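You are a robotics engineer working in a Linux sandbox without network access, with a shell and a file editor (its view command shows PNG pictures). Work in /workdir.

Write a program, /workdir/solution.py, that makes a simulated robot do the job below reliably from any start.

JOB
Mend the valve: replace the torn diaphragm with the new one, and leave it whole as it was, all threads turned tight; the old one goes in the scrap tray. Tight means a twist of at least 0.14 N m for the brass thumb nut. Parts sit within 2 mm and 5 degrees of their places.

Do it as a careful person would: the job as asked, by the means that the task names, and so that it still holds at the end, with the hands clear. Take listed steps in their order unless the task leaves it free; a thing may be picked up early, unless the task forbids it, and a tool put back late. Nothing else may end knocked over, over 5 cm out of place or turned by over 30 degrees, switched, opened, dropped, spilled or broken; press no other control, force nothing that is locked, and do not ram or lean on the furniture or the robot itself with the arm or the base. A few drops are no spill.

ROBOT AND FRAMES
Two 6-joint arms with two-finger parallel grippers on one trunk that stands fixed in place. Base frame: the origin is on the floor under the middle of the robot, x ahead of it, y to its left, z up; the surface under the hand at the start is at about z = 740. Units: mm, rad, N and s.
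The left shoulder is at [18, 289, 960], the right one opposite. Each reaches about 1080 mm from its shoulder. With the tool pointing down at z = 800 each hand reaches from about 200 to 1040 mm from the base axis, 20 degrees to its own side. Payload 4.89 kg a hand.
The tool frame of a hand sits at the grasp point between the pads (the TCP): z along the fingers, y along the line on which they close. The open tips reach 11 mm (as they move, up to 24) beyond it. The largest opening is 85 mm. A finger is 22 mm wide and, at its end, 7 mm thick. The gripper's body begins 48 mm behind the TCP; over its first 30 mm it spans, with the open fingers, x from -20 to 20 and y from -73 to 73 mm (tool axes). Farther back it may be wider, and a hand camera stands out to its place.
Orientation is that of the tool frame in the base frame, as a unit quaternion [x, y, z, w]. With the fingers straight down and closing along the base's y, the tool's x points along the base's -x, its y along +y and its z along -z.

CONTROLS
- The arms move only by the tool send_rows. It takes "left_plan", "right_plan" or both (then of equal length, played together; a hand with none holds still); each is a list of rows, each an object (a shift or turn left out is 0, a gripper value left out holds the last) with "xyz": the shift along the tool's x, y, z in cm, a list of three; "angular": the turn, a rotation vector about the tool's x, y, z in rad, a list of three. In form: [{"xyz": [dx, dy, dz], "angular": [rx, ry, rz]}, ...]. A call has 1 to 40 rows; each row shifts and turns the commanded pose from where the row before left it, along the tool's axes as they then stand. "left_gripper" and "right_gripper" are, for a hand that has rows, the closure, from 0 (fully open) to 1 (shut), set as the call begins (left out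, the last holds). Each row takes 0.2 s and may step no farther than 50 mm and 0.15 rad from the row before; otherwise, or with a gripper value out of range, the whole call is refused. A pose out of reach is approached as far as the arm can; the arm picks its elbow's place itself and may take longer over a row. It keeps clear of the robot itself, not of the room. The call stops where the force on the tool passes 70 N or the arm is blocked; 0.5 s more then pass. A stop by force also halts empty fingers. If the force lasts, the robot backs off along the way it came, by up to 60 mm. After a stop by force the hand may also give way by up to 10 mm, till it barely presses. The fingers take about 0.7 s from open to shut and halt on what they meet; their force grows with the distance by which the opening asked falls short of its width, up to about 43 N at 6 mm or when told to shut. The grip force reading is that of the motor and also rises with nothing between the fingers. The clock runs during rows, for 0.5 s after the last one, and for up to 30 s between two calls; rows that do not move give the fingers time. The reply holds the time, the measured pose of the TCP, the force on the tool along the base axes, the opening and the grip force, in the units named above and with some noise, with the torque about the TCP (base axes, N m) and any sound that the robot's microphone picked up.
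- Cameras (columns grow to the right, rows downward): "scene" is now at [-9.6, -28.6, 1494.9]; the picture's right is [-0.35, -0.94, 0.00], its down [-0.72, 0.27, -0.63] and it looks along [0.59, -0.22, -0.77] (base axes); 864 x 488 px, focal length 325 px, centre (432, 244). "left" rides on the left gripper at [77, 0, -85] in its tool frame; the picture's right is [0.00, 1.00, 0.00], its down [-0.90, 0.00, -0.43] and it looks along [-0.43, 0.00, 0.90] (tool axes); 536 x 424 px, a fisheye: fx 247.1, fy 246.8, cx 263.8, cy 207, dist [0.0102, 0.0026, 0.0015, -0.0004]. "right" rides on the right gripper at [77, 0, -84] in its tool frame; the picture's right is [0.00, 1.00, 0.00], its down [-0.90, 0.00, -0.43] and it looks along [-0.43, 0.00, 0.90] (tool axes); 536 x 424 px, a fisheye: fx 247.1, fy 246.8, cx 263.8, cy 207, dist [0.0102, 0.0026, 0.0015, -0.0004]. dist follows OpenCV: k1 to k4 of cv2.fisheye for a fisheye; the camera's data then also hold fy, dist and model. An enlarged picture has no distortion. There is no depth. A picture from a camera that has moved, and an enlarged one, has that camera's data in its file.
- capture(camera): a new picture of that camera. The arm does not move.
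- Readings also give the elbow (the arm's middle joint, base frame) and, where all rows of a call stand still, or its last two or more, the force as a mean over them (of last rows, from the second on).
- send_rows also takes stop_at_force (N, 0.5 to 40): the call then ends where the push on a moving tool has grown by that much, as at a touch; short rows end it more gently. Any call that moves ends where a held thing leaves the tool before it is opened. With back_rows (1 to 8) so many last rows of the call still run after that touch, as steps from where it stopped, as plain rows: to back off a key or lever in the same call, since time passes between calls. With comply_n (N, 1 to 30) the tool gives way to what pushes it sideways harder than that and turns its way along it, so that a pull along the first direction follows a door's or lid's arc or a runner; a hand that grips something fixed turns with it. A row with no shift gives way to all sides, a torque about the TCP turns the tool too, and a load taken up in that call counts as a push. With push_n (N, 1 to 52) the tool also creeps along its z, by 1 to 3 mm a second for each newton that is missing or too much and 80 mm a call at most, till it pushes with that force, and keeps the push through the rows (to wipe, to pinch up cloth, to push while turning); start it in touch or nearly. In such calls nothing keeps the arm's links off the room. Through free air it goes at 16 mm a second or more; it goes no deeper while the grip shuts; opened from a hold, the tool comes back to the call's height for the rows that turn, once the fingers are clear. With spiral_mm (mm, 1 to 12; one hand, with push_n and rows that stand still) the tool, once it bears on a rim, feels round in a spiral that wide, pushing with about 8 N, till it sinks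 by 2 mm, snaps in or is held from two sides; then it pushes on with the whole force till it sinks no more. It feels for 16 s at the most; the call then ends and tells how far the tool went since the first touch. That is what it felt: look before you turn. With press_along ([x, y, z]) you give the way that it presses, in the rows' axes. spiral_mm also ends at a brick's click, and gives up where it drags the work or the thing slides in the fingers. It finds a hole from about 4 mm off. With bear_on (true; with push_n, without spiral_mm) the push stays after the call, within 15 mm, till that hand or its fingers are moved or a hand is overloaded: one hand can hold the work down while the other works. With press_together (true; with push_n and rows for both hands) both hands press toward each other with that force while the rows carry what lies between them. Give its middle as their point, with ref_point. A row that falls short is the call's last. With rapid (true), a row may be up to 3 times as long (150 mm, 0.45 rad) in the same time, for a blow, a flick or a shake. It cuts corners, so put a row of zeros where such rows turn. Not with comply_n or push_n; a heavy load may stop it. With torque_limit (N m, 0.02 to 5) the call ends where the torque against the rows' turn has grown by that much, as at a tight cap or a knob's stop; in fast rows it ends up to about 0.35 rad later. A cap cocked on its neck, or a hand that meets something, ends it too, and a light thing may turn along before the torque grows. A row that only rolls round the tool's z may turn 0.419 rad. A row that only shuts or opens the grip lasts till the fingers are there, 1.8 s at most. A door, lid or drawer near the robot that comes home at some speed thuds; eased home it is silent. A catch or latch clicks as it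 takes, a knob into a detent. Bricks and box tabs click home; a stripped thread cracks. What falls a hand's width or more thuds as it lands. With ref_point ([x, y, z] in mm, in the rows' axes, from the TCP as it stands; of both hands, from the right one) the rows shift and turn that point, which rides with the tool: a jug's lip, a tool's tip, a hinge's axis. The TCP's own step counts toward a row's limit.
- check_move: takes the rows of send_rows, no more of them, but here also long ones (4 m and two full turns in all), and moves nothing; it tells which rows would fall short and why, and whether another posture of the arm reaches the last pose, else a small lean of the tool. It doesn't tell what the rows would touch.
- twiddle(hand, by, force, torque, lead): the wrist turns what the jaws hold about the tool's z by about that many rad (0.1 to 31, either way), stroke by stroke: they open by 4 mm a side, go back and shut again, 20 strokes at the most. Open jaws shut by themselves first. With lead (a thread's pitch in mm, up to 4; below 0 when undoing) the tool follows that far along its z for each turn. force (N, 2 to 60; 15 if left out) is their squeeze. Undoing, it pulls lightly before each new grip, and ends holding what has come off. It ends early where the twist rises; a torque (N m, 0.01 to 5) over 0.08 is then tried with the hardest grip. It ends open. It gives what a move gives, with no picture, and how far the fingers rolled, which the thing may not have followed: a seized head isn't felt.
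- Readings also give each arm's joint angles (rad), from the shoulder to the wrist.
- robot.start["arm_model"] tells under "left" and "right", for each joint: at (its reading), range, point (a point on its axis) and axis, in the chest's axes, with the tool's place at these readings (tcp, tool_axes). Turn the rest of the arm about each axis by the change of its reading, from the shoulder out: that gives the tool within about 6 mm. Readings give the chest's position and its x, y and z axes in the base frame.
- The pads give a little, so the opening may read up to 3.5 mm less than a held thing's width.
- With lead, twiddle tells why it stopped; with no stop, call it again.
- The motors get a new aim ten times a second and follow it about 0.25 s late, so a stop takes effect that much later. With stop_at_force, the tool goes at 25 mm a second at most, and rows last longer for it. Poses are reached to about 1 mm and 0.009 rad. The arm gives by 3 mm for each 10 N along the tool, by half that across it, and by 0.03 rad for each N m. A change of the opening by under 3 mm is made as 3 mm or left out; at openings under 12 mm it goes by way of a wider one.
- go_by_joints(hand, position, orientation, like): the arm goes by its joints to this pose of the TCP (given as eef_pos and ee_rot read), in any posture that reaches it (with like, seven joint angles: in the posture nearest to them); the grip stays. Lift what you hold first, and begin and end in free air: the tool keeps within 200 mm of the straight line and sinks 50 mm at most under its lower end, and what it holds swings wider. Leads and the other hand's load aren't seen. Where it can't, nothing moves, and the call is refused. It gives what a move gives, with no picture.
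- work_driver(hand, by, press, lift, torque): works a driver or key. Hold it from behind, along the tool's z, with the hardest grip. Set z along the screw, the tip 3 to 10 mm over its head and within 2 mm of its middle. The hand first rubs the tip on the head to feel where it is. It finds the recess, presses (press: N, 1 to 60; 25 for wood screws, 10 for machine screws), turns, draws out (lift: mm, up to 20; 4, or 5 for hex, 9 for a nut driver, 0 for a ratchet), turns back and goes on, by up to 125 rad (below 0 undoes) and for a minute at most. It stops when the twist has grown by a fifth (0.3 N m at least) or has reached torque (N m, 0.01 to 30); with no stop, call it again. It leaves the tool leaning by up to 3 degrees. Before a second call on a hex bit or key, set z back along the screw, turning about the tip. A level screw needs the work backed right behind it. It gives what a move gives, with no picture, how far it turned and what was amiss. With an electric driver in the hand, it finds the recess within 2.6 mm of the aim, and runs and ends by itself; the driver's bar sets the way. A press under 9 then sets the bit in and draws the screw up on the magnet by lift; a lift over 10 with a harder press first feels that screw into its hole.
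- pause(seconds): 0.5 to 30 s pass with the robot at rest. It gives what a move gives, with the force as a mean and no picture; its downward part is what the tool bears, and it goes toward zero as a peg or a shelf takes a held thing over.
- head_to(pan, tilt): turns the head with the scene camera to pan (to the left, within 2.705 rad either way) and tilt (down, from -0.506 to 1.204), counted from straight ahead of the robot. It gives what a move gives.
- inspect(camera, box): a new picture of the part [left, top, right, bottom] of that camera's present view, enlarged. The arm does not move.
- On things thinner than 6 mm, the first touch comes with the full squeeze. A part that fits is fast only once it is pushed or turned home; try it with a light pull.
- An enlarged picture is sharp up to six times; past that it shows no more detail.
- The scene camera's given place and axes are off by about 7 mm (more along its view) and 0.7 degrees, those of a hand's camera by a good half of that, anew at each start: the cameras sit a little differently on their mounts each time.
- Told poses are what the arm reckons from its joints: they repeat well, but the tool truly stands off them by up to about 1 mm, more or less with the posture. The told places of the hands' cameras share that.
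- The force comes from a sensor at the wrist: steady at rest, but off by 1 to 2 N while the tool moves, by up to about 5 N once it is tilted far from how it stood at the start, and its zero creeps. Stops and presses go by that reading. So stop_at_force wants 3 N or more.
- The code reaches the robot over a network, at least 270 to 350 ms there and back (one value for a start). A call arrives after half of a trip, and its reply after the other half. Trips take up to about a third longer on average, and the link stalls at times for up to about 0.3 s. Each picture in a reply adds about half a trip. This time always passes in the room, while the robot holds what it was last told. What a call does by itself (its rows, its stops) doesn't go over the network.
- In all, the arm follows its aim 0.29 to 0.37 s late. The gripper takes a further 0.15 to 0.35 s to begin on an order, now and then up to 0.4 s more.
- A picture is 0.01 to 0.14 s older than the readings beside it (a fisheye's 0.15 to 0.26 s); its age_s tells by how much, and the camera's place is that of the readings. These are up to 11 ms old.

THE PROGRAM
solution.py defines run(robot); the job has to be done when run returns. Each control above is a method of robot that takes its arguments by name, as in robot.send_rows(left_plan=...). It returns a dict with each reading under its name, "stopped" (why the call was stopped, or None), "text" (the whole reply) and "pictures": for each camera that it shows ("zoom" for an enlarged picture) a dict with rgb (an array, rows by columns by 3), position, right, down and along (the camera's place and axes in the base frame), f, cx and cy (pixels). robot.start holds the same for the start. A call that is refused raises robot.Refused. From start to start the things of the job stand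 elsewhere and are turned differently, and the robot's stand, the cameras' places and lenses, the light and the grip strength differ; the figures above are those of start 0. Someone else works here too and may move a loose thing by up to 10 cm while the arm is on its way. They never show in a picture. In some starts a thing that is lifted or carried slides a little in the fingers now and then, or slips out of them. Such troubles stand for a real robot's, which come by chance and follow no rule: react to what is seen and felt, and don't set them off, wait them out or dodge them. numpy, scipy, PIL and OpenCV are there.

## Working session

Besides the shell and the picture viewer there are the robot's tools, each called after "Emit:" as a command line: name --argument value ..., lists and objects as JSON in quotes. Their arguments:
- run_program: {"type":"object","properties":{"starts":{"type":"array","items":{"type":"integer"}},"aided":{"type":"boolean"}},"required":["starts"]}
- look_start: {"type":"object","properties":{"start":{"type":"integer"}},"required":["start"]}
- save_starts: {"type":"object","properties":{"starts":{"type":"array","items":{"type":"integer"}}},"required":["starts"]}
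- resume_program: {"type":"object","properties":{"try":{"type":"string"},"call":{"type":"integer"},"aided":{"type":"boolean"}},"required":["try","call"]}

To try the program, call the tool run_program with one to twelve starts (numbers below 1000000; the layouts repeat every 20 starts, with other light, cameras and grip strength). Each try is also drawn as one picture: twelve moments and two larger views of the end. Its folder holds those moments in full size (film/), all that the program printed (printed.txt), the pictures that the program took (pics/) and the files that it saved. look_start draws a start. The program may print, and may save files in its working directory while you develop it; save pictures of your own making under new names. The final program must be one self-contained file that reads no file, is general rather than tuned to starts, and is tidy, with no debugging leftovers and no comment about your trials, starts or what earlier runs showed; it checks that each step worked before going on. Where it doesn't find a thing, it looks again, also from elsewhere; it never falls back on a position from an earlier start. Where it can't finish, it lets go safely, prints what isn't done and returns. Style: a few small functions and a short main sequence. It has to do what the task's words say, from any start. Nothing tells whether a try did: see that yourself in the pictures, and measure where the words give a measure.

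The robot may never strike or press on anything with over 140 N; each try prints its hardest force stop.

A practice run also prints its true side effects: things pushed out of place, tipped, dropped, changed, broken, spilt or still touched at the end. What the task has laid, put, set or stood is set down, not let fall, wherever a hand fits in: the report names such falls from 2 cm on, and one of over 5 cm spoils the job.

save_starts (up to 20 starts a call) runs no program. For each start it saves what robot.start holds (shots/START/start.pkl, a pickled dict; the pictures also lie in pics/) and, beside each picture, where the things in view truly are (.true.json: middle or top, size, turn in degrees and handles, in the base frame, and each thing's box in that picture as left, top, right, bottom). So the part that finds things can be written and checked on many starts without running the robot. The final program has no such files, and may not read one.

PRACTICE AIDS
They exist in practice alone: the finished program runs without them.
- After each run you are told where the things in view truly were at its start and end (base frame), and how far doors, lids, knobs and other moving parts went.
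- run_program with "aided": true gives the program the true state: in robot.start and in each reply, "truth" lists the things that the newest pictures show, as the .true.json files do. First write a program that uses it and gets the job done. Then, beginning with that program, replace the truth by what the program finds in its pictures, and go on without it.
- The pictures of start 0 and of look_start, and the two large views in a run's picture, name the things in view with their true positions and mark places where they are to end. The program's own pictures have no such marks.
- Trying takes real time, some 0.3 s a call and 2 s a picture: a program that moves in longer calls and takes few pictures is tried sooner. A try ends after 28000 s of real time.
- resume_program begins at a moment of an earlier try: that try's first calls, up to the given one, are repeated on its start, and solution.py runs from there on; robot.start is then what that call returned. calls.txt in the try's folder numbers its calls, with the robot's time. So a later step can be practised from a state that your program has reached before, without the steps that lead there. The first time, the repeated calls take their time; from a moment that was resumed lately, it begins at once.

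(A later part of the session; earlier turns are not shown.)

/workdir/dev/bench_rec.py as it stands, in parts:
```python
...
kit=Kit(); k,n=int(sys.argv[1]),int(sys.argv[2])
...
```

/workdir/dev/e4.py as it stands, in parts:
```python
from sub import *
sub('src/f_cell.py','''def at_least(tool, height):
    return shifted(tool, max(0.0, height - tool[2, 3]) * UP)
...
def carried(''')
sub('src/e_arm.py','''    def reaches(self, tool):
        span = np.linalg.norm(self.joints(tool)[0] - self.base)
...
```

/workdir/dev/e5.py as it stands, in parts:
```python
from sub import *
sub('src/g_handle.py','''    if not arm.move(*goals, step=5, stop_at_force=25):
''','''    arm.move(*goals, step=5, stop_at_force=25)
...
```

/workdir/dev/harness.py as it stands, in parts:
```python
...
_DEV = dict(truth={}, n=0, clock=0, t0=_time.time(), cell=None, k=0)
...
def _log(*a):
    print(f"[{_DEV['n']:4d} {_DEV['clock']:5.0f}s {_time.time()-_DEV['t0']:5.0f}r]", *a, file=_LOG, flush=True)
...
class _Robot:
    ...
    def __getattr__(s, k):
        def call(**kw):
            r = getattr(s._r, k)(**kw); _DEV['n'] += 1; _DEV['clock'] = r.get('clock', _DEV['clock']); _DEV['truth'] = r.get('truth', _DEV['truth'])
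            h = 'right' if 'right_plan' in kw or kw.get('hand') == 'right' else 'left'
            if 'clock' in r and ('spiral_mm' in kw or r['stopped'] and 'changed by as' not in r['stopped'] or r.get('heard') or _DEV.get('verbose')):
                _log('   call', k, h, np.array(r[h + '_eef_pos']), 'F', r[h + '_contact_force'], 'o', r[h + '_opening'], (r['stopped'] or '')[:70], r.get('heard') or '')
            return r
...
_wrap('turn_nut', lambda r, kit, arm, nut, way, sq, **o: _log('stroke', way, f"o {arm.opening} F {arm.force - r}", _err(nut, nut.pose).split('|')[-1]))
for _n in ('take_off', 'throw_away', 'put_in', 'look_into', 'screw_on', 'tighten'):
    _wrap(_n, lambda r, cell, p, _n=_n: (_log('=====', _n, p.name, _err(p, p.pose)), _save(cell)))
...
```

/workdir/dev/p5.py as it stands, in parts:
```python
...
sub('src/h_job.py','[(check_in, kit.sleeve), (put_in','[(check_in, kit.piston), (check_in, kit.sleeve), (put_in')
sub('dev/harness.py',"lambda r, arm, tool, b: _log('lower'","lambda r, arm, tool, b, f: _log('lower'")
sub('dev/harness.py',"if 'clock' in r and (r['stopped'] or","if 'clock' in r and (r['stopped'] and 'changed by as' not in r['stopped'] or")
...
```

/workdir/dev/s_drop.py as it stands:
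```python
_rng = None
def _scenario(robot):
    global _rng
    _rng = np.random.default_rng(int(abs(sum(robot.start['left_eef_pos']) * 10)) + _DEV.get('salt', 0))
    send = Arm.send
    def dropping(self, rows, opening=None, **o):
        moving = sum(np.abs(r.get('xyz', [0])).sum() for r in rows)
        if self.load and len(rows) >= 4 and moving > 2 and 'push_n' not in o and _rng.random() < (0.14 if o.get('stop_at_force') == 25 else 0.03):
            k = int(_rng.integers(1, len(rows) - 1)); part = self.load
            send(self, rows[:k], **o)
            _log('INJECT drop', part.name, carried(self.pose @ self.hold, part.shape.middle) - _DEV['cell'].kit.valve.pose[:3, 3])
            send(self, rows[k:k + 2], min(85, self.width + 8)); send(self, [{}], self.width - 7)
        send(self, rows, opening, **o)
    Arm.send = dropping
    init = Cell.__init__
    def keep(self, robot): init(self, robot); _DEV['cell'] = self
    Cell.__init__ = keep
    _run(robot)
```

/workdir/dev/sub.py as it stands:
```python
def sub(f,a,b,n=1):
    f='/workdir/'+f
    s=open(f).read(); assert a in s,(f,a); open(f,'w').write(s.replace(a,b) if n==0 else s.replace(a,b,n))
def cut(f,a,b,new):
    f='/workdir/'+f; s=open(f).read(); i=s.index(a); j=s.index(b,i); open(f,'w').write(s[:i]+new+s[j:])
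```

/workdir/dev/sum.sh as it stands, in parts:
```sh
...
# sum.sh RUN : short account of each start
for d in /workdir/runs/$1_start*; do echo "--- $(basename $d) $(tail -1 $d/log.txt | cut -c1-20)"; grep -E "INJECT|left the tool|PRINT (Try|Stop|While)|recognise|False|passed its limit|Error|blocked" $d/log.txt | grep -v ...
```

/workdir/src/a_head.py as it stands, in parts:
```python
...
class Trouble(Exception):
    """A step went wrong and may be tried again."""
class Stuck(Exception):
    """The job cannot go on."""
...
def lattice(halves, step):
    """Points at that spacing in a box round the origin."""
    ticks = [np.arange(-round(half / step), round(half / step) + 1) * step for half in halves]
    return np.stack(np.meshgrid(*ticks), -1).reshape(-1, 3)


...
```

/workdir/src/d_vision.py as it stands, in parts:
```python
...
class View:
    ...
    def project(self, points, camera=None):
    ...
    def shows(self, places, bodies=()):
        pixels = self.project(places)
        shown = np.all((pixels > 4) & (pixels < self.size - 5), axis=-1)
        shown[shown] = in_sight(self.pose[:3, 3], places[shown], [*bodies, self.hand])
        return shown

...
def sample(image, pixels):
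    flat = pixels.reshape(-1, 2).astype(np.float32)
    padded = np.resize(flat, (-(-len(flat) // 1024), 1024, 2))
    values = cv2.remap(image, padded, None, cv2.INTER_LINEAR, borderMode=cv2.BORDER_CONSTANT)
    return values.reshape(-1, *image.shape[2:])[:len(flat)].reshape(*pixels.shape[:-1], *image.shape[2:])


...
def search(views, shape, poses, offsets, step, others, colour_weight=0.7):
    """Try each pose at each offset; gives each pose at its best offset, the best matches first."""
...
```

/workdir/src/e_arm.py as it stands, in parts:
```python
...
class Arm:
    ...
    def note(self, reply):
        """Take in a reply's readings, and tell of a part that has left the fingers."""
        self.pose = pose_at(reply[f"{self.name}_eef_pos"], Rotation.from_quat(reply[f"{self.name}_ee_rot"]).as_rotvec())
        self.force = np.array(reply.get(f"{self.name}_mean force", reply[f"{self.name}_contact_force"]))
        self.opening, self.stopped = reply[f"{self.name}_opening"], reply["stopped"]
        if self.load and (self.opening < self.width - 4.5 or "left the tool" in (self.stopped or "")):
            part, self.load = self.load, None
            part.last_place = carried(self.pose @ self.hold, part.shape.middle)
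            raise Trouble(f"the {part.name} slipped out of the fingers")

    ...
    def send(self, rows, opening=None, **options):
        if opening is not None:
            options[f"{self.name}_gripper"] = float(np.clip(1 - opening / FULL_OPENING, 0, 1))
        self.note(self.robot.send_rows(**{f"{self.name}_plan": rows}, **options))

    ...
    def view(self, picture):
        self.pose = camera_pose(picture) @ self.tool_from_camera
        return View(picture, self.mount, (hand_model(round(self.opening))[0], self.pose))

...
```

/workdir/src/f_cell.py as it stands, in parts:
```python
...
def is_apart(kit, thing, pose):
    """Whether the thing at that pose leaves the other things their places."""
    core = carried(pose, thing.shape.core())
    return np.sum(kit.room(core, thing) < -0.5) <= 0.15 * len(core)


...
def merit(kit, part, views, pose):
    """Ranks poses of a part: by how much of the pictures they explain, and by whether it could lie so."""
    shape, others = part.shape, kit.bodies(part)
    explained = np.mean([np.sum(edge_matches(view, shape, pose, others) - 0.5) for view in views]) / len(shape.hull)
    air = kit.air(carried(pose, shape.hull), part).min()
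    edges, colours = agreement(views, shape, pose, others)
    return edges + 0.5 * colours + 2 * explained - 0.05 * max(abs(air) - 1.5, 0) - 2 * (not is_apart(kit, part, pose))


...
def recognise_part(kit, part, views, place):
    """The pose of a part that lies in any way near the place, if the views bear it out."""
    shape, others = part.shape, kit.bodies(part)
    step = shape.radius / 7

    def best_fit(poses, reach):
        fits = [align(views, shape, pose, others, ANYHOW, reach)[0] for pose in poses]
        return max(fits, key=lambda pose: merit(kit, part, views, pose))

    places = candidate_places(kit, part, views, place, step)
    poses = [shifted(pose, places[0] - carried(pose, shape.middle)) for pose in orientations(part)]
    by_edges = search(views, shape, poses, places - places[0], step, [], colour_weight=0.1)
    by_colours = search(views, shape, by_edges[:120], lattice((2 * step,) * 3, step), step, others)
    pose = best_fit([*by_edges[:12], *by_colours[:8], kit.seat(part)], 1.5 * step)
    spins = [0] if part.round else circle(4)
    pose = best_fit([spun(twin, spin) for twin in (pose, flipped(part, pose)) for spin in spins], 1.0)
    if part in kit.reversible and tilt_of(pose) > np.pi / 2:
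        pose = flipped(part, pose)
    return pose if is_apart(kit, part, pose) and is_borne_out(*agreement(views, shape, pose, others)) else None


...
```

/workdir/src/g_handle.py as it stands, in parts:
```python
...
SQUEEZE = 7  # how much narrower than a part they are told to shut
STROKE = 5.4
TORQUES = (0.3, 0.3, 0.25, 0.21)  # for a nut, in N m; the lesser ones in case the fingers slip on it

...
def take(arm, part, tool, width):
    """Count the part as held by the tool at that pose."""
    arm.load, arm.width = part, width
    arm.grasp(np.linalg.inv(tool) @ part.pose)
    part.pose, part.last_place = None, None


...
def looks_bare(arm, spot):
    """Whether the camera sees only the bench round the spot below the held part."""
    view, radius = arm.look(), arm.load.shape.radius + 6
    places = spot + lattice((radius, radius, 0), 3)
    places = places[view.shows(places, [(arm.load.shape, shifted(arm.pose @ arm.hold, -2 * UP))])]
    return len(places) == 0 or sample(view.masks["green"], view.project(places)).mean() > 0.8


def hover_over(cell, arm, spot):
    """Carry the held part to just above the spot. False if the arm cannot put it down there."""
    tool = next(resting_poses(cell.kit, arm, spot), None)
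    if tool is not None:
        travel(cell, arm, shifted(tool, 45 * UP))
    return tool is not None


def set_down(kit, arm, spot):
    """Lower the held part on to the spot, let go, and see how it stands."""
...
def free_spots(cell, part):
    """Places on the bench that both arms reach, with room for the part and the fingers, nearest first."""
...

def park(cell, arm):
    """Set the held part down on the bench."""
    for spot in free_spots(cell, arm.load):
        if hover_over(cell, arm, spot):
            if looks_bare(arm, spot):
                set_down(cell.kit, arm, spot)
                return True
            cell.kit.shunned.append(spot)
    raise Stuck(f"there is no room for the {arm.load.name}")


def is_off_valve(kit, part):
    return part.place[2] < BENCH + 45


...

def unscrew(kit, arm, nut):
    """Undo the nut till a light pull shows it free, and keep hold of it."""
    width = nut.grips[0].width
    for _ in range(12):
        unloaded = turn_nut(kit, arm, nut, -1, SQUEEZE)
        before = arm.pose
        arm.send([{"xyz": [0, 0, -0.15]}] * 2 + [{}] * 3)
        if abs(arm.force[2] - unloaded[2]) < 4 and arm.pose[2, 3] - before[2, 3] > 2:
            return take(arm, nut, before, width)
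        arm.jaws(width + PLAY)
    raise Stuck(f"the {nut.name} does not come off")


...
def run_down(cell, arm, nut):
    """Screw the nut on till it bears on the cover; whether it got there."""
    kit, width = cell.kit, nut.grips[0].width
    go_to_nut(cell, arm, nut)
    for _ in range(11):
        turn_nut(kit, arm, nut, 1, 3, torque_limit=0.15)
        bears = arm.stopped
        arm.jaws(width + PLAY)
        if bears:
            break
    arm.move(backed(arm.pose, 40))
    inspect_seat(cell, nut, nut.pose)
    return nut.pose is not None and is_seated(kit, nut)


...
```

View /workdir/pics/a.png

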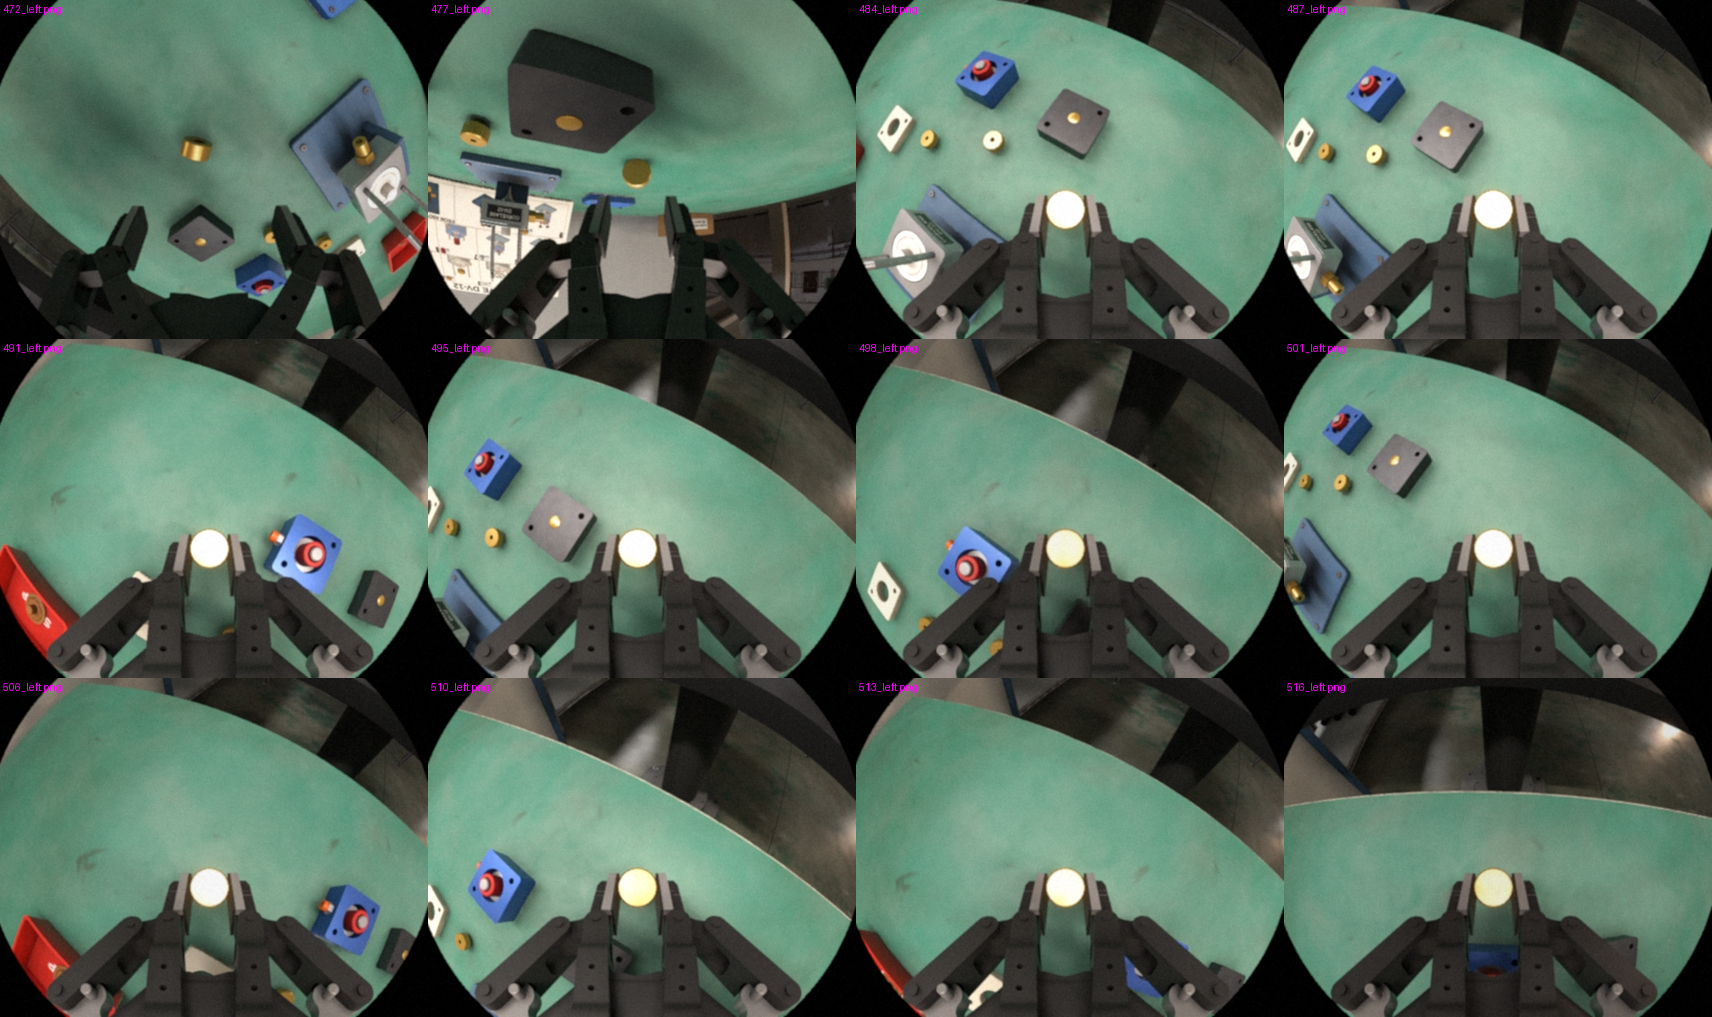

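```bash
cd /workdir/dev && cat > e6.py <<'EOF'
from sub import *
sub('src/f_cell.py','''    by_edges = search(views, shape, poses, places - places[0], step, [], colour_weight=0.1)
    by_colours = search(views, shape, by_edges[:120], lattice((2 * step,) * 3, step), step, others)
''','''    by_edges = search(views, shape, poses, places - places[0], step, [], colour_weight=0.1)
    by_colours = search(views, shape, poses, places - places[0], step, others)
''')
sub('src/f_cell.py','''    return edges + 0.5 * colours + 2 * explained - 0.05 * max(abs(air) - 1.5, 0) - 2 * (not is_apart(kit, part, pose))
''','''    unlikely = 0.05 * max(air - 1.5, 0) + 0.2 * max(-air - 1.5, 0) + 2 * (not is_apart(kit, part, pose))
    return edges + 0.5 * colours + 2 * explained - unlikely
''')
cut('src/g_handle.py','    places = places[view.shows(places, [(arm.load.shape','def hover_over','''    shown = view.shows(places, [(arm.load.shape, arm.pose @ arm.hold)])
    green = sample(cv2.dilate(view.masks["green"], np.ones((5, 5))), view.project(places))
    return np.mean(shown & (green < 0.5)) < 0.12


''')
sub('src/g_handle.py','''        arm.send([{"xyz": [0, 0, -0.15]}] * 2 + [{}] * 3)
        if abs(arm.force[2] - unloaded[2]) < 4 and arm.pose[2, 3] - before[2, 3] > 2:
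            return take(arm, nut, before, width)
''','''        if comes_free(arm, unloaded):
            return take(arm, nut, before, width)
        arm.send([{"xyz": [0, 0, PULL / 10]}])
''')
sub('src/g_handle.py','''def unscrew(''','''def comes_free(arm, unloaded):
    """Pull lightly on what the fingers hold; whether it follows."""
    height = arm.pose[2, 3]
    arm.send([{"xyz": [0, 0, -PULL / 20]}] * 2 + [{}] * 3)
    return unloaded[2] - arm.force[2] < 4.5 and arm.pose[2, 3] - height > PULL / 2.5


def unscrew(''')
sub('src/g_handle.py','STROKE = 5.4\n','PULL = 3.5   # how far the hand draws back to try whether a nut is free\nSTROKE = 5.4\n')
sub('src/g_handle.py','        bears = arm.stopped\n','        bears = "torque" in (arm.stopped or "")\n')
sub('dev/harness.py',"for _n in ('take_off'","_cf = comes_free\ndef comes_free(arm, unloaded):\n    z = arm.pose[2, 3]; r = _cf(arm, unloaded); _log('pull', r, f'dF {arm.force[2] - unloaded[2]:.1f} dz {arm.pose[2, 3] - z:.2f} o {arm.opening}', arm.stopped or ''); return r\n_wrap('looks_bare', lambda r, arm, spot: r or _log('not bare', spot))\nfor _n in ('take_off'")
EOF
python3 e6.py; cd ..; sed -n '/^def run_down/,$p' src/g_handle.py; grep -h -E "twiddle|stroke 1|torque" runs/032_start14[2346]/log.txt | sed -E 's/ +/ /g; s/ [0-9]+s [0-9]+r\]/]/' | cut -c1-130 | grep -E "twiddle|torque" | head -30; sed -n '/ 674 /,$p' runs/032_start140/calls.txt | head -24 | tr '\n' ';'
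```

```text
def run_down(cell, arm, nut):
    """Screw the nut on till it bears on the cover; whether it got there."""
    kit, width = cell.kit, nut.grips[0].width
    go_to_nut(cell, arm, nut)
    for _ in range(11):
        turn_nut(kit, arm, nut, 1, 3, torque_limit=0.15)
        bears = "torque" in (arm.stopped or "")
        arm.jaws(width + PLAY)
        if bears:
            break
    arm.move(backed(arm.pose, 40))
    inspect_seat(cell, nut, nut.pose)
    return nut.pose is not None and is_seated(kit, nut)


def screw_on(cell, nut):
    for _ in range(3):
        bring(cell, nut, fit, is_on_stud, cell.arms)
        try:
            if run_down(cell, cell.arms[0], nut):
                return
        except Trouble as trouble:
            print(f"Trying again: {trouble}.")
            back_off(cell)
        bring(cell, nut, park, is_off_valve, cell.arms)
    raise Stuck(f"the {nut.name} does not run down its thread")


def tighten(cell, nut):
    arm = cell.arms[0]
    go_to_nut(cell, arm, nut)
    for torque in TORQUES:
        over_nut(cell.kit, arm, nut, 1.5)
        arm.note(arm.robot.twiddle(hand=arm.name, by=1.5, force=20, torque=torque, lead=THREAD_PITCH))
        tight = "torque asked for" in (arm.stopped or "")
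        arm.jaws(nut.grips[0].width + PLAY)
        if tight:
            arm.move(backed(arm.pose, 40))
            return
    raise Stuck(f"the {nut.name} does not get tight")


[ 509] call send_rows left [601.1 -31.1 899.5] F [-0.9, -0.6, 0.6] o 21.6 stopped in row 4 (left hand): the torque grew by the amo
[ 575] call send_rows left [639.6 -68.8 897.8] F [0.4, 1.4, 0.7] o 20.4 stopped in row 14 (left hand): the torque grew by the amou
[ 590] call twiddle left [601.3 -30.9 899.2] F [-0.5, 0.5, -0.4] o 31.2 the twist at the wrist rose to the torque asked for 
[ 597] call twiddle left [639.4 -68.5 898. ] F [-0.5, 0.8, 0.8] o 31.2 the twist at the wrist rose to the torque asked for 
[ 512] call send_rows left [651.2 19. 899.6] F [0.2, 0.3, -0.1] o 21.1 stopped in row 14 (left hand): the torque grew by the amoun
[ 578] call send_rows left [689.3 -19. 898. ] F [1.9, 0.1, -0.8] o 20.4 stopped in row 14 (left hand): the torque grew by the amou
[ 593] call twiddle left [650.9 19. 899.1] F [0.4, -0.1, 0.4] o 31.6 the twist at the wrist rose to the torque asked for 
[ 599] call twiddle left [688.6 -19.7 899.1] F [0.4, -0.6, 0.6] o 31.6 the twist at the wrist rose to the torque asked for 
[ 554] call send_rows left [600. -30.4 899.2] F [-1.1, -0.5, 0.4] o 20.4 stopped in row 4 (left hand): the torque grew by the amou
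[ 620] call send_rows left [637.8 -68.9 899.9] F [-1.1, -1.9, 0.5] o 20.4 stopped in row 14 (left hand): the torque grew by the am
[ 635] call twiddle left [600.1 -31.1 898.4] F [-1.1, -1.0, 0.3] o 31.2 the twist at the wrist rose to the torque asked for 
[ 642] call twiddle left [638.3 -68.9 898.2] F [-1.2, -1.6, 0.3] o 32.4 the twist at the wrist rose to the torque asked for 
[ 507] call send_rows left [651.4 118. 899.9] F [1.0, -0.2, -0.7] o 20.4 stopped in row 3 (left hand): the torque grew by the amou
[ 573] call send_rows left [689.6 81. 900.6] F [0.6, 0.4, -1.2] o 20.7 stopped in row 14 (left hand): the torque grew by the amoun
[ 588] call twiddle left [651.5 119.2 899.5] F [1.0, -0.2, -0.2] o 32.3 the twist at the wrist rose to the torque asked for 
[ 595] call twiddle left [688.9 80.3 900.1] F [0.9, -0.4, -0.1] o 31.6 the twist at the wrist rose to the torque asked for 
```

```bash
cd /workdir && grep -h -A2 "left the tool" runs/0*/log.txt | grep -E "left the tool|slipped" | grep -v raised | sed -E 's/.* o ([0-9.]+) stopped.*/\1/; s/.*again: the (.*) slipped.*/\1/' | paste -sd' ' | sed -E 's/([a-z]) ([0-9])/\1\n\2/g' | sort | uniq -c | sort -k3 | awk '{printf "%s; ", $0}' | sed -E 's/ +/ /g'
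```

```text
 1 20.4 19.1 thrust pad; 1 15.1 back thumb nut; 1 48.8 cover; 1 18.9 thrust pad; 1 19.2 thrust pad; 2 19.1 thrust pad; 1 3.7 torn diaphragm; 1 4.7 torn diaphragm; 1 4.8 torn diaphragm; 
```

```bash
cd /workdir/dev && cat > e7.py <<'EOF'
from sub import *
sub('src/e_arm.py','''if self.load and (self.opening < self.width - 4.5 or "left the tool" in (self.stopped or "")):''','''if self.load and self.opening < self.width - 4.5:''')
cut('src/g_handle.py','def park(','def is_off_valve','''def park(cell, arm):
    """Set the held part down on the bench; where no spot looks bare, touch alone decides."""
    spots = (spot for spot in free_spots(cell, arm.load) if hover_over(cell, arm, spot))
    for count, spot in enumerate(spots):
        if count > 3 or looks_bare(arm, spot):
            set_down(cell.kit, arm, spot)
            return True
        cell.kit.shunned.append(spot)
    raise Stuck(f"there is no room for the {arm.load.name}")


''')
sub('src/g_handle.py','by=1.5, force=20','by=3.0, force=20')
sub('src/g_handle.py','raise Stuck(f"the {nut.name} does not get tight")','raise Trouble(f"the {nut.name} does not get tight")')
sub('dev/s_drop.py',"""            _log('INJECT drop', part.name""","""            _DEV['drops'] = _DEV.get('drops', 0) + 1
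            _log('INJECT drop', part.name""")
sub('dev/s_drop.py',"if self.load and len(rows) >= 4","if self.load and _DEV.get('drops', 0) < 4 and len(rows) >= 4")
sub('dev/harness.py',"            r = getattr(s._r, k)(**kw);","            if _DEV['n'] > _DEV.get('limit', 1150): raise RuntimeError('call limit')\n            r = getattr(s._r, k)(**kw);")
EOF
python3 e7.py; cd ..; ./build.sh dev/harness.py dev/s_drop.py; cd dev; export OMP_NUM_THREADS=1 OPENBLAS_NUM_THREADS=1; timeout 300 python3 bench_rec.py 0 1 'piston|diaphragm .*028_start120|pad .*029' | cut -c1-150
```

```text
1637 solution.py
BAD  027_start102 047 piston truth 0 761 -> None 8s
ok   027_start114 095 piston truth 35 850 -> (array([0.13, 0.07, 1.02]), 37, array([0.64, 0.45])) 9s
ok   027_start114 098 piston truth 35 850 -> (array([ 0.25, -0.06,  0.86]), 37, array([0.62, 0.43])) 9s
ok   027_start114 101 piston truth None None -> None 6s
ok   027_start114 125 piston truth 35 850 -> (array([0.2 , 0.17, 0.95]), 37, array([0.64, 0.44])) 9s
ok   028_start120 053 new diaphragm truth None None -> None 7s
ok   029_start4/d 005 thrust pad truth 86 753 -> (array([ 0.1 ,  0.01, -0.58]), 86, array([0.93, 0.53])) 6s
BAD  029_start4/d 010 thrust pad truth None None -> (None, 180, array([0.92, 0.91])) 6s
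ok   029_start4/d 015 thrust pad truth 86 752 -> (array([-0.33,  0.16,  0.47]), 86, array([0.95, 0.4 ])) 7s
ok   029_start4/d 018 thrust pad truth 86 752 -> (array([-0.23,  0.22, -0.24]), 86, array([0.94, 0.4 ])) 6s
ok   029_start4/d 030 thrust pad truth 86 752 -> (array([-0.32,  0.2 ,  0.06]), 86, array([0.95, 0.42])) 6s
```

Emit:
run_program --starts '[152,153,154,155,156,157,158,159,160,161,162,163]' --aided true

```text
start 152: the program ran to its end; ended at 2177 s after 860 calls; force stops 0; side effects: none; picture: runs/033_start152/film.png
truly, at the start (base frame, mm): new diaphragm middle [609.0, 278.0, 747.0], turned 38.0 degrees; guide plate middle [670.0, 150.0, 816.0], turned -90.0 degrees; air cylinder middle [670.0, 144.0, 837.0], turned -90.0 degrees; valve cover middle [670.0, 150.0, 862.0], turned -90.0 degrees; brass thumb nut middle [651.0, 169.0, 879.0], turned -90.0 degrees; brass thumb nut middle [689.0, 131.0, 879.0], turned -90.0 degrees; scrap top [720.0, -150.0, 744.0], turned -90.0 degrees; scrap tray middle [720.0, -150.0, 757.0], turned -90.0 degrees
truly, at the end (base frame, mm): guide plate middle [670.0, 150.0, 816.0], turned -90.0 degrees; air cylinder middle [670.0, 144.0, 837.0], turned -90.0 degrees; valve cover middle [670.0, 149.0, 862.0], turned -90.0 degrees; brass thumb nut middle [651.0, 169.0, 879.0], turned 96.0 degrees; brass thumb nut middle [689.0, 131.0, 879.0], turned 37.0 degrees; torn diaphragm middle [721.0, -149.0, 751.0], turned -90.0 degrees; scrap top [720.0, -150.0, 744.0], turned -90.0 degrees
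The valve is mended.

start 153: the program ran to its end; ended at 2501 s after 1151 calls; force stops 0; side effects: none; picture: runs/033_start153/film.png
truly, at the start (base frame, mm): new diaphragm middle [731.0, -85.0, 747.0], turned 53.0 degrees; guide plate middle [720.0, 50.0, 816.0], turned -90.0 degrees; air cylinder middle [720.0, 44.0, 837.0], turned -90.0 degrees; valve cover middle [720.0, 50.0, 862.0], turned -90.0 degrees; brass thumb nut middle [701.0, 69.0, 879.0], turned -90.0 degrees; brass thumb nut middle [739.0, 31.0, 879.0], turned -90.0 degrees; scrap top [770.0, -250.0, 744.0], turned -90.0 degrees; scrap tray middle [770.0, -250.0, 757.0], turned -90.0 degrees
truly, at the end (base frame, mm): guide plate middle [720.0, 50.0, 816.0], turned -90.0 degrees; air cylinder middle [719.0, 44.0, 837.0], turned -90.0 degrees; valve cover middle [720.0, 50.0, 862.0], turned -90.0 degrees; brass thumb nut middle [701.0, 69.0, 879.0], turned 94.0 degrees; brass thumb nut middle [739.0, 31.0, 881.0], turned -81.0 degrees; torn diaphragm middle [768.0, -245.0, 751.0], turned -89.0 degrees; scrap top [770.0, -250.0, 744.0], turned -90.0 degrees; leaflet middle [1020.0, 63.0, 873.0], turned -92.0 degrees; scrap tray middle [770.0, -250.0, 757.0], turned -90.0 degrees

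start 154: the program ran to its end; ended at 1675 s after 789 calls; force stops 0; side effects: none; picture: runs/033_start154/film.png
truly, at the start (base frame, mm): new diaphragm middle [566.0, 192.0, 747.0], turned -17.0 degrees; guide plate middle [670.0, 50.0, 816.0], turned -90.0 degrees; air cylinder middle [670.0, 44.0, 837.0], turned -90.0 degrees; valve cover middle [670.0, 50.0, 862.0], turned -90.0 degrees; brass thumb nut middle [651.0, 69.0, 879.0], turned -90.0 degrees; brass thumb nut middle [689.0, 31.0, 879.0], turned -90.0 degrees; scrap top [720.0, -250.0, 744.0], turned -90.0 degrees; scrap tray middle [720.0, -250.0, 757.0], turned -90.0 degrees
truly, at the end (base frame, mm): guide plate middle [670.0, 50.0, 816.0], turned -90.0 degrees; air cylinder middle [669.0, 44.0, 837.0], turned -90.0 degrees; valve cover middle [670.0, 49.0, 862.0], turned -90.0 degrees; brass thumb nut middle [651.0, 69.0, 879.0], turned 81.0 degrees; brass thumb nut middle [689.0, 31.0, 879.0], turned -103.0 degrees; torn diaphragm middle [719.0, -249.0, 751.0], turned -90.0 degrees; scrap top [720.0, -250.0, 744.0], turned -90.0 degrees
The valve is mended.

start 155: the program ran to its end; ended at 1787 s after 829 calls; force stops 0; side effects: none; picture: runs/033_start155/film.png
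truly, at the start (base frame, mm): new diaphragm middle [609.0, 109.0, 747.0], turned -36.0 degrees; guide plate middle [720.0, 50.0, 816.0], turned -90.0 degrees; air cylinder middle [720.0, 44.0, 837.0], turned -90.0 degrees; valve cover middle [720.0, 50.0, 862.0], turned -90.0 degrees; brass thumb nut middle [701.0, 69.0, 879.0], turned -90.0 degrees; brass thumb nut middle [739.0, 31.0, 879.0], turned -90.0 degrees; scrap top [770.0, -250.0, 744.0], turned -90.0 degrees; scrap tray middle [770.0, -250.0, 757.0], turned -90.0 degrees
truly, at the end (base frame, mm): guide plate middle [721.0, 50.0, 816.0], turned -90.0 degrees; air cylinder middle [720.0, 44.0, 837.0], turned -90.0 degrees; valve cover middle [720.0, 49.0, 862.0], turned -90.0 degrees; brass thumb nut middle [701.0, 69.0, 879.0], turned 76.0 degrees; brass thumb nut middle [739.0, 31.0, 879.0], turned 69.0 degrees; torn diaphragm middle [770.0, -249.0, 751.0], turned -90.0 degrees; scrap top [770.0, -250.0, 744.0], turned -90.0 degrees
The valve is mended.

start 156: the program ran to its end; ended at 2005 s after 917 calls; force stops 0; side effects: none; picture: runs/033_start156/film.png
truly, at the start (base frame, mm): new diaphragm middle [543.0, 153.0, 747.0], turned -70.0 degrees; guide plate middle [620.0, 0.0, 816.0], turned -90.0 degrees; air cylinder middle [620.0, -6.0, 837.0], turned -90.0 degrees; valve cover middle [620.0, 0.0, 862.0], turned -90.0 degrees; brass thumb nut middle [601.0, 19.0, 879.0], turned -90.0 degrees; brass thumb nut middle [639.0, -19.0, 879.0], turned -90.0 degrees; scrap top [670.0, -300.0, 744.0], turned -90.0 degrees; scrap tray middle [670.0, -300.0, 757.0], turned -90.0 degrees; leaflet middle [895.0, 92.0, 873.0], turned -99.0 degrees
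truly, at the end (base frame, mm): guide plate middle [620.0, -1.0, 816.0], turned -90.0 degrees; air cylinder middle [619.0, -6.0, 837.0], turned -90.0 degrees; valve piston middle [619.0, -1.0, 851.0], turned -91.0 degrees; stroke sleeve middle [540.0, 104.0, 749.0], turned -125.0 degrees; valve cover middle [561.0, -140.0, 750.0], turned -90.0 degrees; brass thumb nut middle [500.0, -20.0, 747.0], turned -142.0 degrees; brass thumb nut middle [500.0, 40.0, 747.0], turned -80.0 degrees; torn diaphragm middle [670.0, -299.0, 751.0], turned -90.0 degrees; scrap top [670.0, -300.0, 744.0], turned -90.0 degrees
Stopped: the stroke sleeve does not get to its place.

start 157: the program ran to its end; ended at 1901 s after 831 calls; force stops 0; side effects: none; picture: runs/033_start157/film.png
truly, at the start (base frame, mm): new diaphragm middle [735.0, -40.0, 747.0], turned -40.0 degrees; guide plate middle [620.0, 0.0, 816.0], turned -90.0 degrees; air cylinder middle [620.0, -6.0, 837.0], turned -90.0 degrees; valve cover middle [620.0, 0.0, 862.0], turned -90.0 degrees; brass thumb nut middle [601.0, 19.0, 879.0], turned -90.0 degrees; brass thumb nut middle [639.0, -19.0, 879.0], turned -90.0 degrees; scrap top [670.0, -300.0, 744.0], turned -90.0 degrees; scrap tray middle [670.0, -300.0, 757.0], turned -90.0 degrees
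truly, at the end (base frame, mm): guide plate middle [620.0, 0.0, 816.0], turned -91.0 degrees; air cylinder middle [620.0, -5.0, 837.0], turned -90.0 degrees; valve cover middle [620.0, 0.0, 862.0], turned -90.0 degrees; brass thumb nut middle [601.0, 19.0, 879.0], turned 61.0 degrees; brass thumb nut middle [639.0, -19.0, 879.0], turned 64.0 degrees; torn diaphragm middle [670.0, -300.0, 751.0], turned -90.0 degrees; scrap top [670.0, -300.0, 744.0], turned -90.0 degrees
The valve is mended.

start 158: the program ran to its end; ended at 1672 s after 823 calls; force stops 0; side effects: none; picture: runs/033_start158/film.png
truly, at the start (base frame, mm): new diaphragm middle [647.0, 279.0, 747.0], turned 115.0 degrees; guide plate middle [720.0, 100.0, 816.0], turned -90.0 degrees; air cylinder middle [720.0, 94.0, 837.0], turned -90.0 degrees; valve cover middle [720.0, 100.0, 862.0], turned -90.0 degrees; brass thumb nut middle [701.0, 119.0, 879.0], turned -90.0 degrees; brass thumb nut middle [739.0, 81.0, 879.0], turned -90.0 degrees; scrap top [770.0, -200.0, 744.0], turned -90.0 degrees
truly, at the end (base frame, mm): guide plate middle [720.0, 100.0, 816.0], turned -90.0 degrees; air cylinder middle [721.0, 95.0, 837.0], turned -90.0 degrees; valve cover middle [721.0, 100.0, 862.0], turned -90.0 degrees; brass thumb nut middle [701.0, 119.0, 879.0], turned 55.0 degrees; brass thumb nut middle [739.0, 81.0, 879.0], turned 35.0 degrees; torn diaphragm middle [771.0, -200.0, 751.0], turned -90.0 degrees; scrap top [770.0, -200.0, 744.0], turned -90.0 degrees
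The valve is mended.

start 159: the program ran to its end; ended at 1619 s after 747 calls; force stops 0; side effects: none; picture: runs/033_start159/film.png
truly, at the start (base frame, mm): new diaphragm middle [483.0, -54.0, 747.0], turned -87.0 degrees; guide plate middle [620.0, 0.0, 816.0], turned -90.0 degrees; air cylinder middle [620.0, -6.0, 837.0], turned -90.0 degrees; valve cover middle [620.0, 0.0, 862.0], turned -90.0 degrees; brass thumb nut middle [601.0, 19.0, 879.0], turned -90.0 degrees; brass thumb nut middle [639.0, -19.0, 879.0], turned -90.0 degrees; scrap top [670.0, -300.0, 744.0], turned -90.0 degrees; scrap tray middle [670.0, -300.0, 757.0], turned -90.0 degrees
truly, at the end (base frame, mm): guide plate middle [620.0, -1.0, 816.0], turned -91.0 degrees; air cylinder middle [620.0, -6.0, 837.0], turned -90.0 degrees; valve cover middle [620.0, 0.0, 862.0], turned -90.0 degrees; brass thumb nut middle [601.0, 19.0, 879.0], turned 76.0 degrees; brass thumb nut middle [639.0, -19.0, 879.0], turned 68.0 degrees; torn diaphragm middle [669.0, -300.0, 751.0], turned -90.0 degrees; scrap top [670.0, -300.0, 744.0], turned -90.0 degrees
The valve is mended.

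start 160: the program ran to its end; ended at 1473 s after 673 calls; force stops 0; side effects: none; picture: runs/033_start160/film.png
truly, at the start (base frame, mm): new diaphragm middle [648.0, 33.0, 747.0], turned 39.0 degrees; guide plate middle [570.0, -50.0, 816.0], turned -90.0 degrees; air cylinder middle [570.0, -56.0, 837.0], turned -90.0 degrees; valve cover middle [570.0, -50.0, 862.0], turned -90.0 degrees; brass thumb nut middle [551.0, -31.0, 879.0], turned -90.0 degrees; brass thumb nut middle [589.0, -69.0, 879.0], turned -90.0 degrees; scrap top [620.0, -350.0, 744.0], turned -90.0 degrees; leaflet middle [826.0, -26.0, 873.0], turned -98.0 degrees; scrap tray middle [620.0, -350.0, 757.0], turned -90.0 degrees
truly, at the end (base frame, mm): guide plate middle [570.0, -50.0, 816.0], turned -88.0 degrees; air cylinder middle [570.0, -56.0, 837.0], turned -90.0 degrees; valve cover middle [570.0, -51.0, 862.0], turned -90.0 degrees; brass thumb nut middle [551.0, -31.0, 879.0], turned 72.0 degrees; brass thumb nut middle [589.0, -69.0, 879.0], turned 178.0 degrees; torn diaphragm middle [620.0, -349.0, 751.0], turned -91.0 degrees; scrap top [620.0, -350.0, 744.0], turned -90.0 degrees
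The valve is mended.

start 161: the program ran to its end; ended at 1779 s after 750 calls; force stops 0; side effects: none; picture: runs/033_start161/film.png
truly, at the start (base frame, mm): new diaphragm middle [673.0, 139.0, 747.0], turned 79.0 degrees; guide plate middle [770.0, 50.0, 816.0], turned -90.0 degrees; air cylinder middle [770.0, 44.0, 837.0], turned -90.0 degrees; valve cover middle [770.0, 50.0, 862.0], turned -90.0 degrees; brass thumb nut middle [751.0, 69.0, 879.0], turned -90.0 degrees; brass thumb nut middle [789.0, 31.0, 879.0], turned -90.0 degrees; scrap top [820.0, -250.0, 744.0], turned -90.0 degrees; scrap tray middle [820.0, -250.0, 757.0], turned -90.0 degrees
truly, at the end (base frame, mm): guide plate middle [771.0, 50.0, 816.0], turned 90.0 degrees; air cylinder middle [771.0, 44.0, 837.0], turned -90.0 degrees; valve cover middle [771.0, 49.0, 862.0], turned -90.0 degrees; brass thumb nut middle [751.0, 69.0, 879.0], turned 79.0 degrees; brass thumb nut middle [789.0, 31.0, 879.0], turned 82.0 degrees; torn diaphragm middle [820.0, -251.0, 751.0], turned -82.0 degrees; scrap top [820.0, -250.0, 744.0], turned -90.0 degrees
The valve is mended.

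start 162: the program ran to its end; ended at 1651 s after 781 calls; force stops 0; side effects: none; picture: runs/033_start162/film.png
truly, at the start (base frame, mm): new diaphragm middle [530.0, 147.0, 747.0], turned 53.0 degrees; guide plate middle [620.0, -50.0, 816.0], turned -90.0 degrees; air cylinder middle [620.0, -56.0, 837.0], turned -90.0 degrees; valve cover middle [620.0, -50.0, 862.0], turned -90.0 degrees; brass thumb nut middle [601.0, -31.0, 879.0], turned -90.0 degrees; brass thumb nut middle [639.0, -69.0, 879.0], turned -90.0 degrees; scrap top [670.0, -350.0, 744.0], turned -90.0 degrees; scrap tray middle [670.0, -350.0, 757.0], turned -90.0 degrees
truly, at the end (base frame, mm): guide plate middle [620.0, -51.0, 816.0], turned -90.0 degrees; air cylinder middle [620.0, -56.0, 837.0], turned -90.0 degrees; valve cover middle [620.0, -51.0, 862.0], turned -90.0 degrees; brass thumb nut middle [601.0, -31.0, 879.0], turned -15.0 degrees; brass thumb nut middle [639.0, -69.0, 879.0], turned 52.0 degrees; torn diaphragm middle [671.0, -350.0, 751.0], turned -90.0 degrees; scrap top [670.0, -350.0, 744.0], turned -90.0 degrees
The valve is mended.

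start 163: the program ran to its end; ended at 1652 s after 735 calls; force stops 0; side effects: none; picture: runs/033_start163/film.png
truly, at the start (base frame, mm): new diaphragm middle [639.0, 114.0, 747.0], turned -178.0 degrees; guide plate middle [670.0, 0.0, 816.0], turned -90.0 degrees; air cylinder middle [670.0, -6.0, 837.0], turned -90.0 degrees; valve cover middle [670.0, 0.0, 862.0], turned -90.0 degrees; brass thumb nut middle [651.0, 19.0, 879.0], turned -90.0 degrees; brass thumb nut middle [689.0, -19.0, 879.0], turned -90.0 degrees; scrap top [720.0, -300.0, 744.0], turned -90.0 degrees; scrap tray middle [720.0, -300.0, 757.0], turned -90.0 degrees
truly, at the end (base frame, mm): guide plate middle [671.0, 0.0, 816.0], turned -90.0 degrees; air cylinder middle [670.0, -6.0, 837.0], turned -90.0 degrees; valve cover middle [670.0, -1.0, 862.0], turned -90.0 degrees; brass thumb nut middle [651.0, 19.0, 879.0], turned 73.0 degrees; brass thumb nut middle [689.0, -19.0, 879.0], turned 94.0 degrees; torn diaphragm middle [719.0, -299.0, 751.0], turned -91.0 degrees; scrap top [720.0, -300.0, 744.0], turned -90.0 degrees
The valve is mended.
```

```bash
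cd /workdir; F='s/ at \[[^]]*\]//; s/yaw [-0-9.]*//g; s/ +/ /g; s/ [0-9]+s [0-9]+r\]/]/'; P="INJECT|PRINT (Try|Stop|While)|recognise|False agree|=====|not bare"; grep -E "$P" runs/033_start153/log.txt | sed -E "$F" | cut -c1-130 | tail -n +2| head -62
```

```text
[ 138] ===== take_off front thumb nut tilt 0.0 | err [-0.49 0.11 0.97] tilt 0 
[ 203] ===== take_off back thumb nut tilt 0.0 | err [-0.45 0.29 0.97] tilt 0 
[ 224] ===== take_off cover tilt 0.0 | err [-0.65 0.03 0.72] tilt 0 
[ 231] PRINT Trying again: the air cylinder slipped out of the fingers.
[ 244] recognise air cylinder [719.46 50.07 840.77] tilt 0.1 | err [-1.13 -0.09 0.26] tilt 0 agree [0.86 0.83] ov34
[ 264] ===== take_off air cylinder tilt 0.0 | err [-0.7 -0.19 0.47] tilt 0 
[ 272] ===== look_into air cylinder tilt 0.0 | err [-0.7 -0.19 0.47] tilt 0 
[ 272] ===== take_off piston tilt 0.0 | err [-0.77 -0.69 2.47] tilt 0 
[ 280] INJECT drop guide plate [ -0.92 -0.45 134.1 ]
[ 282] PRINT Trying again: the guide plate slipped out of the fingers.
[ 295] recognise guide plate [718.26 49.36 832.07] tilt 0.5 | err [-0.54 -0.33 0.6 ] tilt 0 agree [0.85 0.99] ov43
[ 315] ===== take_off guide plate tilt 0.0 | err [-1.35 0.2 0.47] tilt 0 
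[ 336] ===== take_off thrust pad tilt 0.0 | err [-1.25 0.69 0.47] tilt 0 
[ 351] INJECT drop torn diaphragm [ 47.97 -296.26 48.67]
[ 353] PRINT Trying again: the torn diaphragm slipped out of the fingers.
[ 366] recognise torn diaphragm [ 767.36 -246.97 752.54] tilt 0.8 | err [-0.31 -0.63 -0.46] tilt 0 agree [0.95 0.92] ov55
[ 366] ===== throw_away torn diaphragm tilt 0.8 | err [-0.31 -0.63 -0.46] tilt 0 
[ 392] ===== put_in new diaphragm tilt 1.0 | err [-0.32 -0.29 -0.12] tilt 0 
[ 419] ===== put_in thrust pad tilt 0.7 | err [-0.97 0.67 0.34] tilt 0 
[ 447] ===== put_in guide plate tilt 1.7 | err [-0.43 0.1 0.32] tilt 0 
[ 455] INJECT drop air cylinder [ -99.79 -120.69 19.3 ]
[ 460] PRINT Trying again: the left arm does not get through.
[ 461] INJECT drop air cylinder [ -8.5 -6.69 168.92]
[ 463] PRINT Trying again: the air cylinder slipped out of the fingers.
[ 476] recognise air cylinder [718.41 48.6 841.77] None agree [0.72 0.02] ov71
[ 494] recognise air cylinder [590.18 -82.53 755.14] tilt 161.5 | err [-0.26 -0.03 0.24] tilt 162 agree [0.96 0.91] ov74
[ 524] recognise air cylinder [658.66 -89.9 757.67] tilt 0.2 | err [-0.52 -0.02 0.29] tilt 0 agree [0.95 0.85] ov79
[ 550] ===== put_in air cylinder tilt 0.2 | err [-0.92 0.15 0.06] tilt 0 
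[ 558] confirm stroke sleeve 2 tilt 2.0 | err [155.14 162.06 101.38] tilt 90 False agree [0.27 0. ] ov85
[ 570] recognise stroke sleeve [719.17 49.64 852.57] None agree [0.44 0. ] ov88
[ 588] recognise stroke sleeve [ 561.16 -113.18 750.91] tilt 89.8 | err [-1.04 0.49 -0.27] tilt 90 agree [0.82 0.71] ov91
[ 608] ===== look_into air cylinder tilt 0.2 | err [-0.92 0.15 0.06] tilt 0 
[ 621] recognise piston [719.14 49.64 845.07] None agree [0.47 0.02] ov97
[ 640] recognise piston [ 909.48 -102.7 758.37] None agree [0. 0.] ov100
[ 654] recognise piston [756.19 100.12 759.9 ] None agree [0.33 0.71] ov103
[ 667] recognise piston [646.36 199.98 768.88] None agree [0. 0.] ov106
[ 680] recognise piston [719.29 50.01 845.47] None agree [0.49 0. ] ov109
[ 696] recognise piston [932.05 76.68 760.67] None agree [0.38 0.1 ] ov112
[ 710] recognise piston [ 930.31 -117.62 756.23] None agree [0. 0.] ov115
[ 711] PRINT Trying again: the other arm does not get out of the way.
[ 723] recognise piston [719.14 49.64 845.07] None agree [0.47 0. ] ov118
[ 742] recognise piston [ 932.25 -104.7 757.72] None agree [0. 0.] ov121
[ 755] recognise piston [646.44 200.84 769.13] None agree [0. 0.] ov124
[ 769] recognise piston [942.54 71.52 760.17] None agree [0. 0.] ov127
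[ 781] recognise piston [719.29 50.01 845.47] None agree [0.46 0.01] ov130
[ 798] recognise piston [952.05 93. 757.36] None agree [0.27 0.33] ov133
[ 811] recognise piston [681.62 67.05 761.5 ] None agree [0.79 0. ] ov136
[ 826] recognise piston [924.36 84.78 775.14] None agree [0.31 0.32] ov139
[ 842] recognise piston [946.22 64.54 790.41] None agree [0.46 0.09] ov142
[ 855] recognise piston [763.25 94.9 760.06] None agree [0.36 0.69] ov145
[ 868] recognise piston [652.99 172.83 767.29] None agree [0. 0.] ov148
[ 884] recognise piston [946.49 238.04 757.08] None agree [0.48 0.47] ov151
[ 896] recognise piston [673.94 200.89 766.14] None agree [0. 0.] ov154
[ 909] recognise piston [952.7 263.81 758.29] None agree [0.2 0.71] ov157
[ 924] recognise piston [586.5 -92.6 757.79] tilt 115.4 | err [-0.31 0.1 -0.29] tilt 115 agree [0.7 0.68] ov160
[ 970] ===== put_in piston tilt 0.2 | err [-0.96 0.23 -0.63] tilt 0 
[ 996] ===== put_in stroke sleeve tilt 1.0 | err [-0.94 0.09 0.87] tilt 0 
[1022] ===== put_in cover tilt 0.4 | err [-1. -0.11 0.48] tilt 0 
[1029] PRINT Trying again: the front thumb nut slipped out of the fingers.
[1042] recognise front thumb nut [599.74 30.18 749.17] tilt 0.2 | err [-0.59 -0.01 0.82] tilt 0 agree [0.96 1. ] ov179
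[1108] ===== screw_on front thumb nut tilt 1.3 | err [-0.9 0.04 0.66] tilt 0 
```

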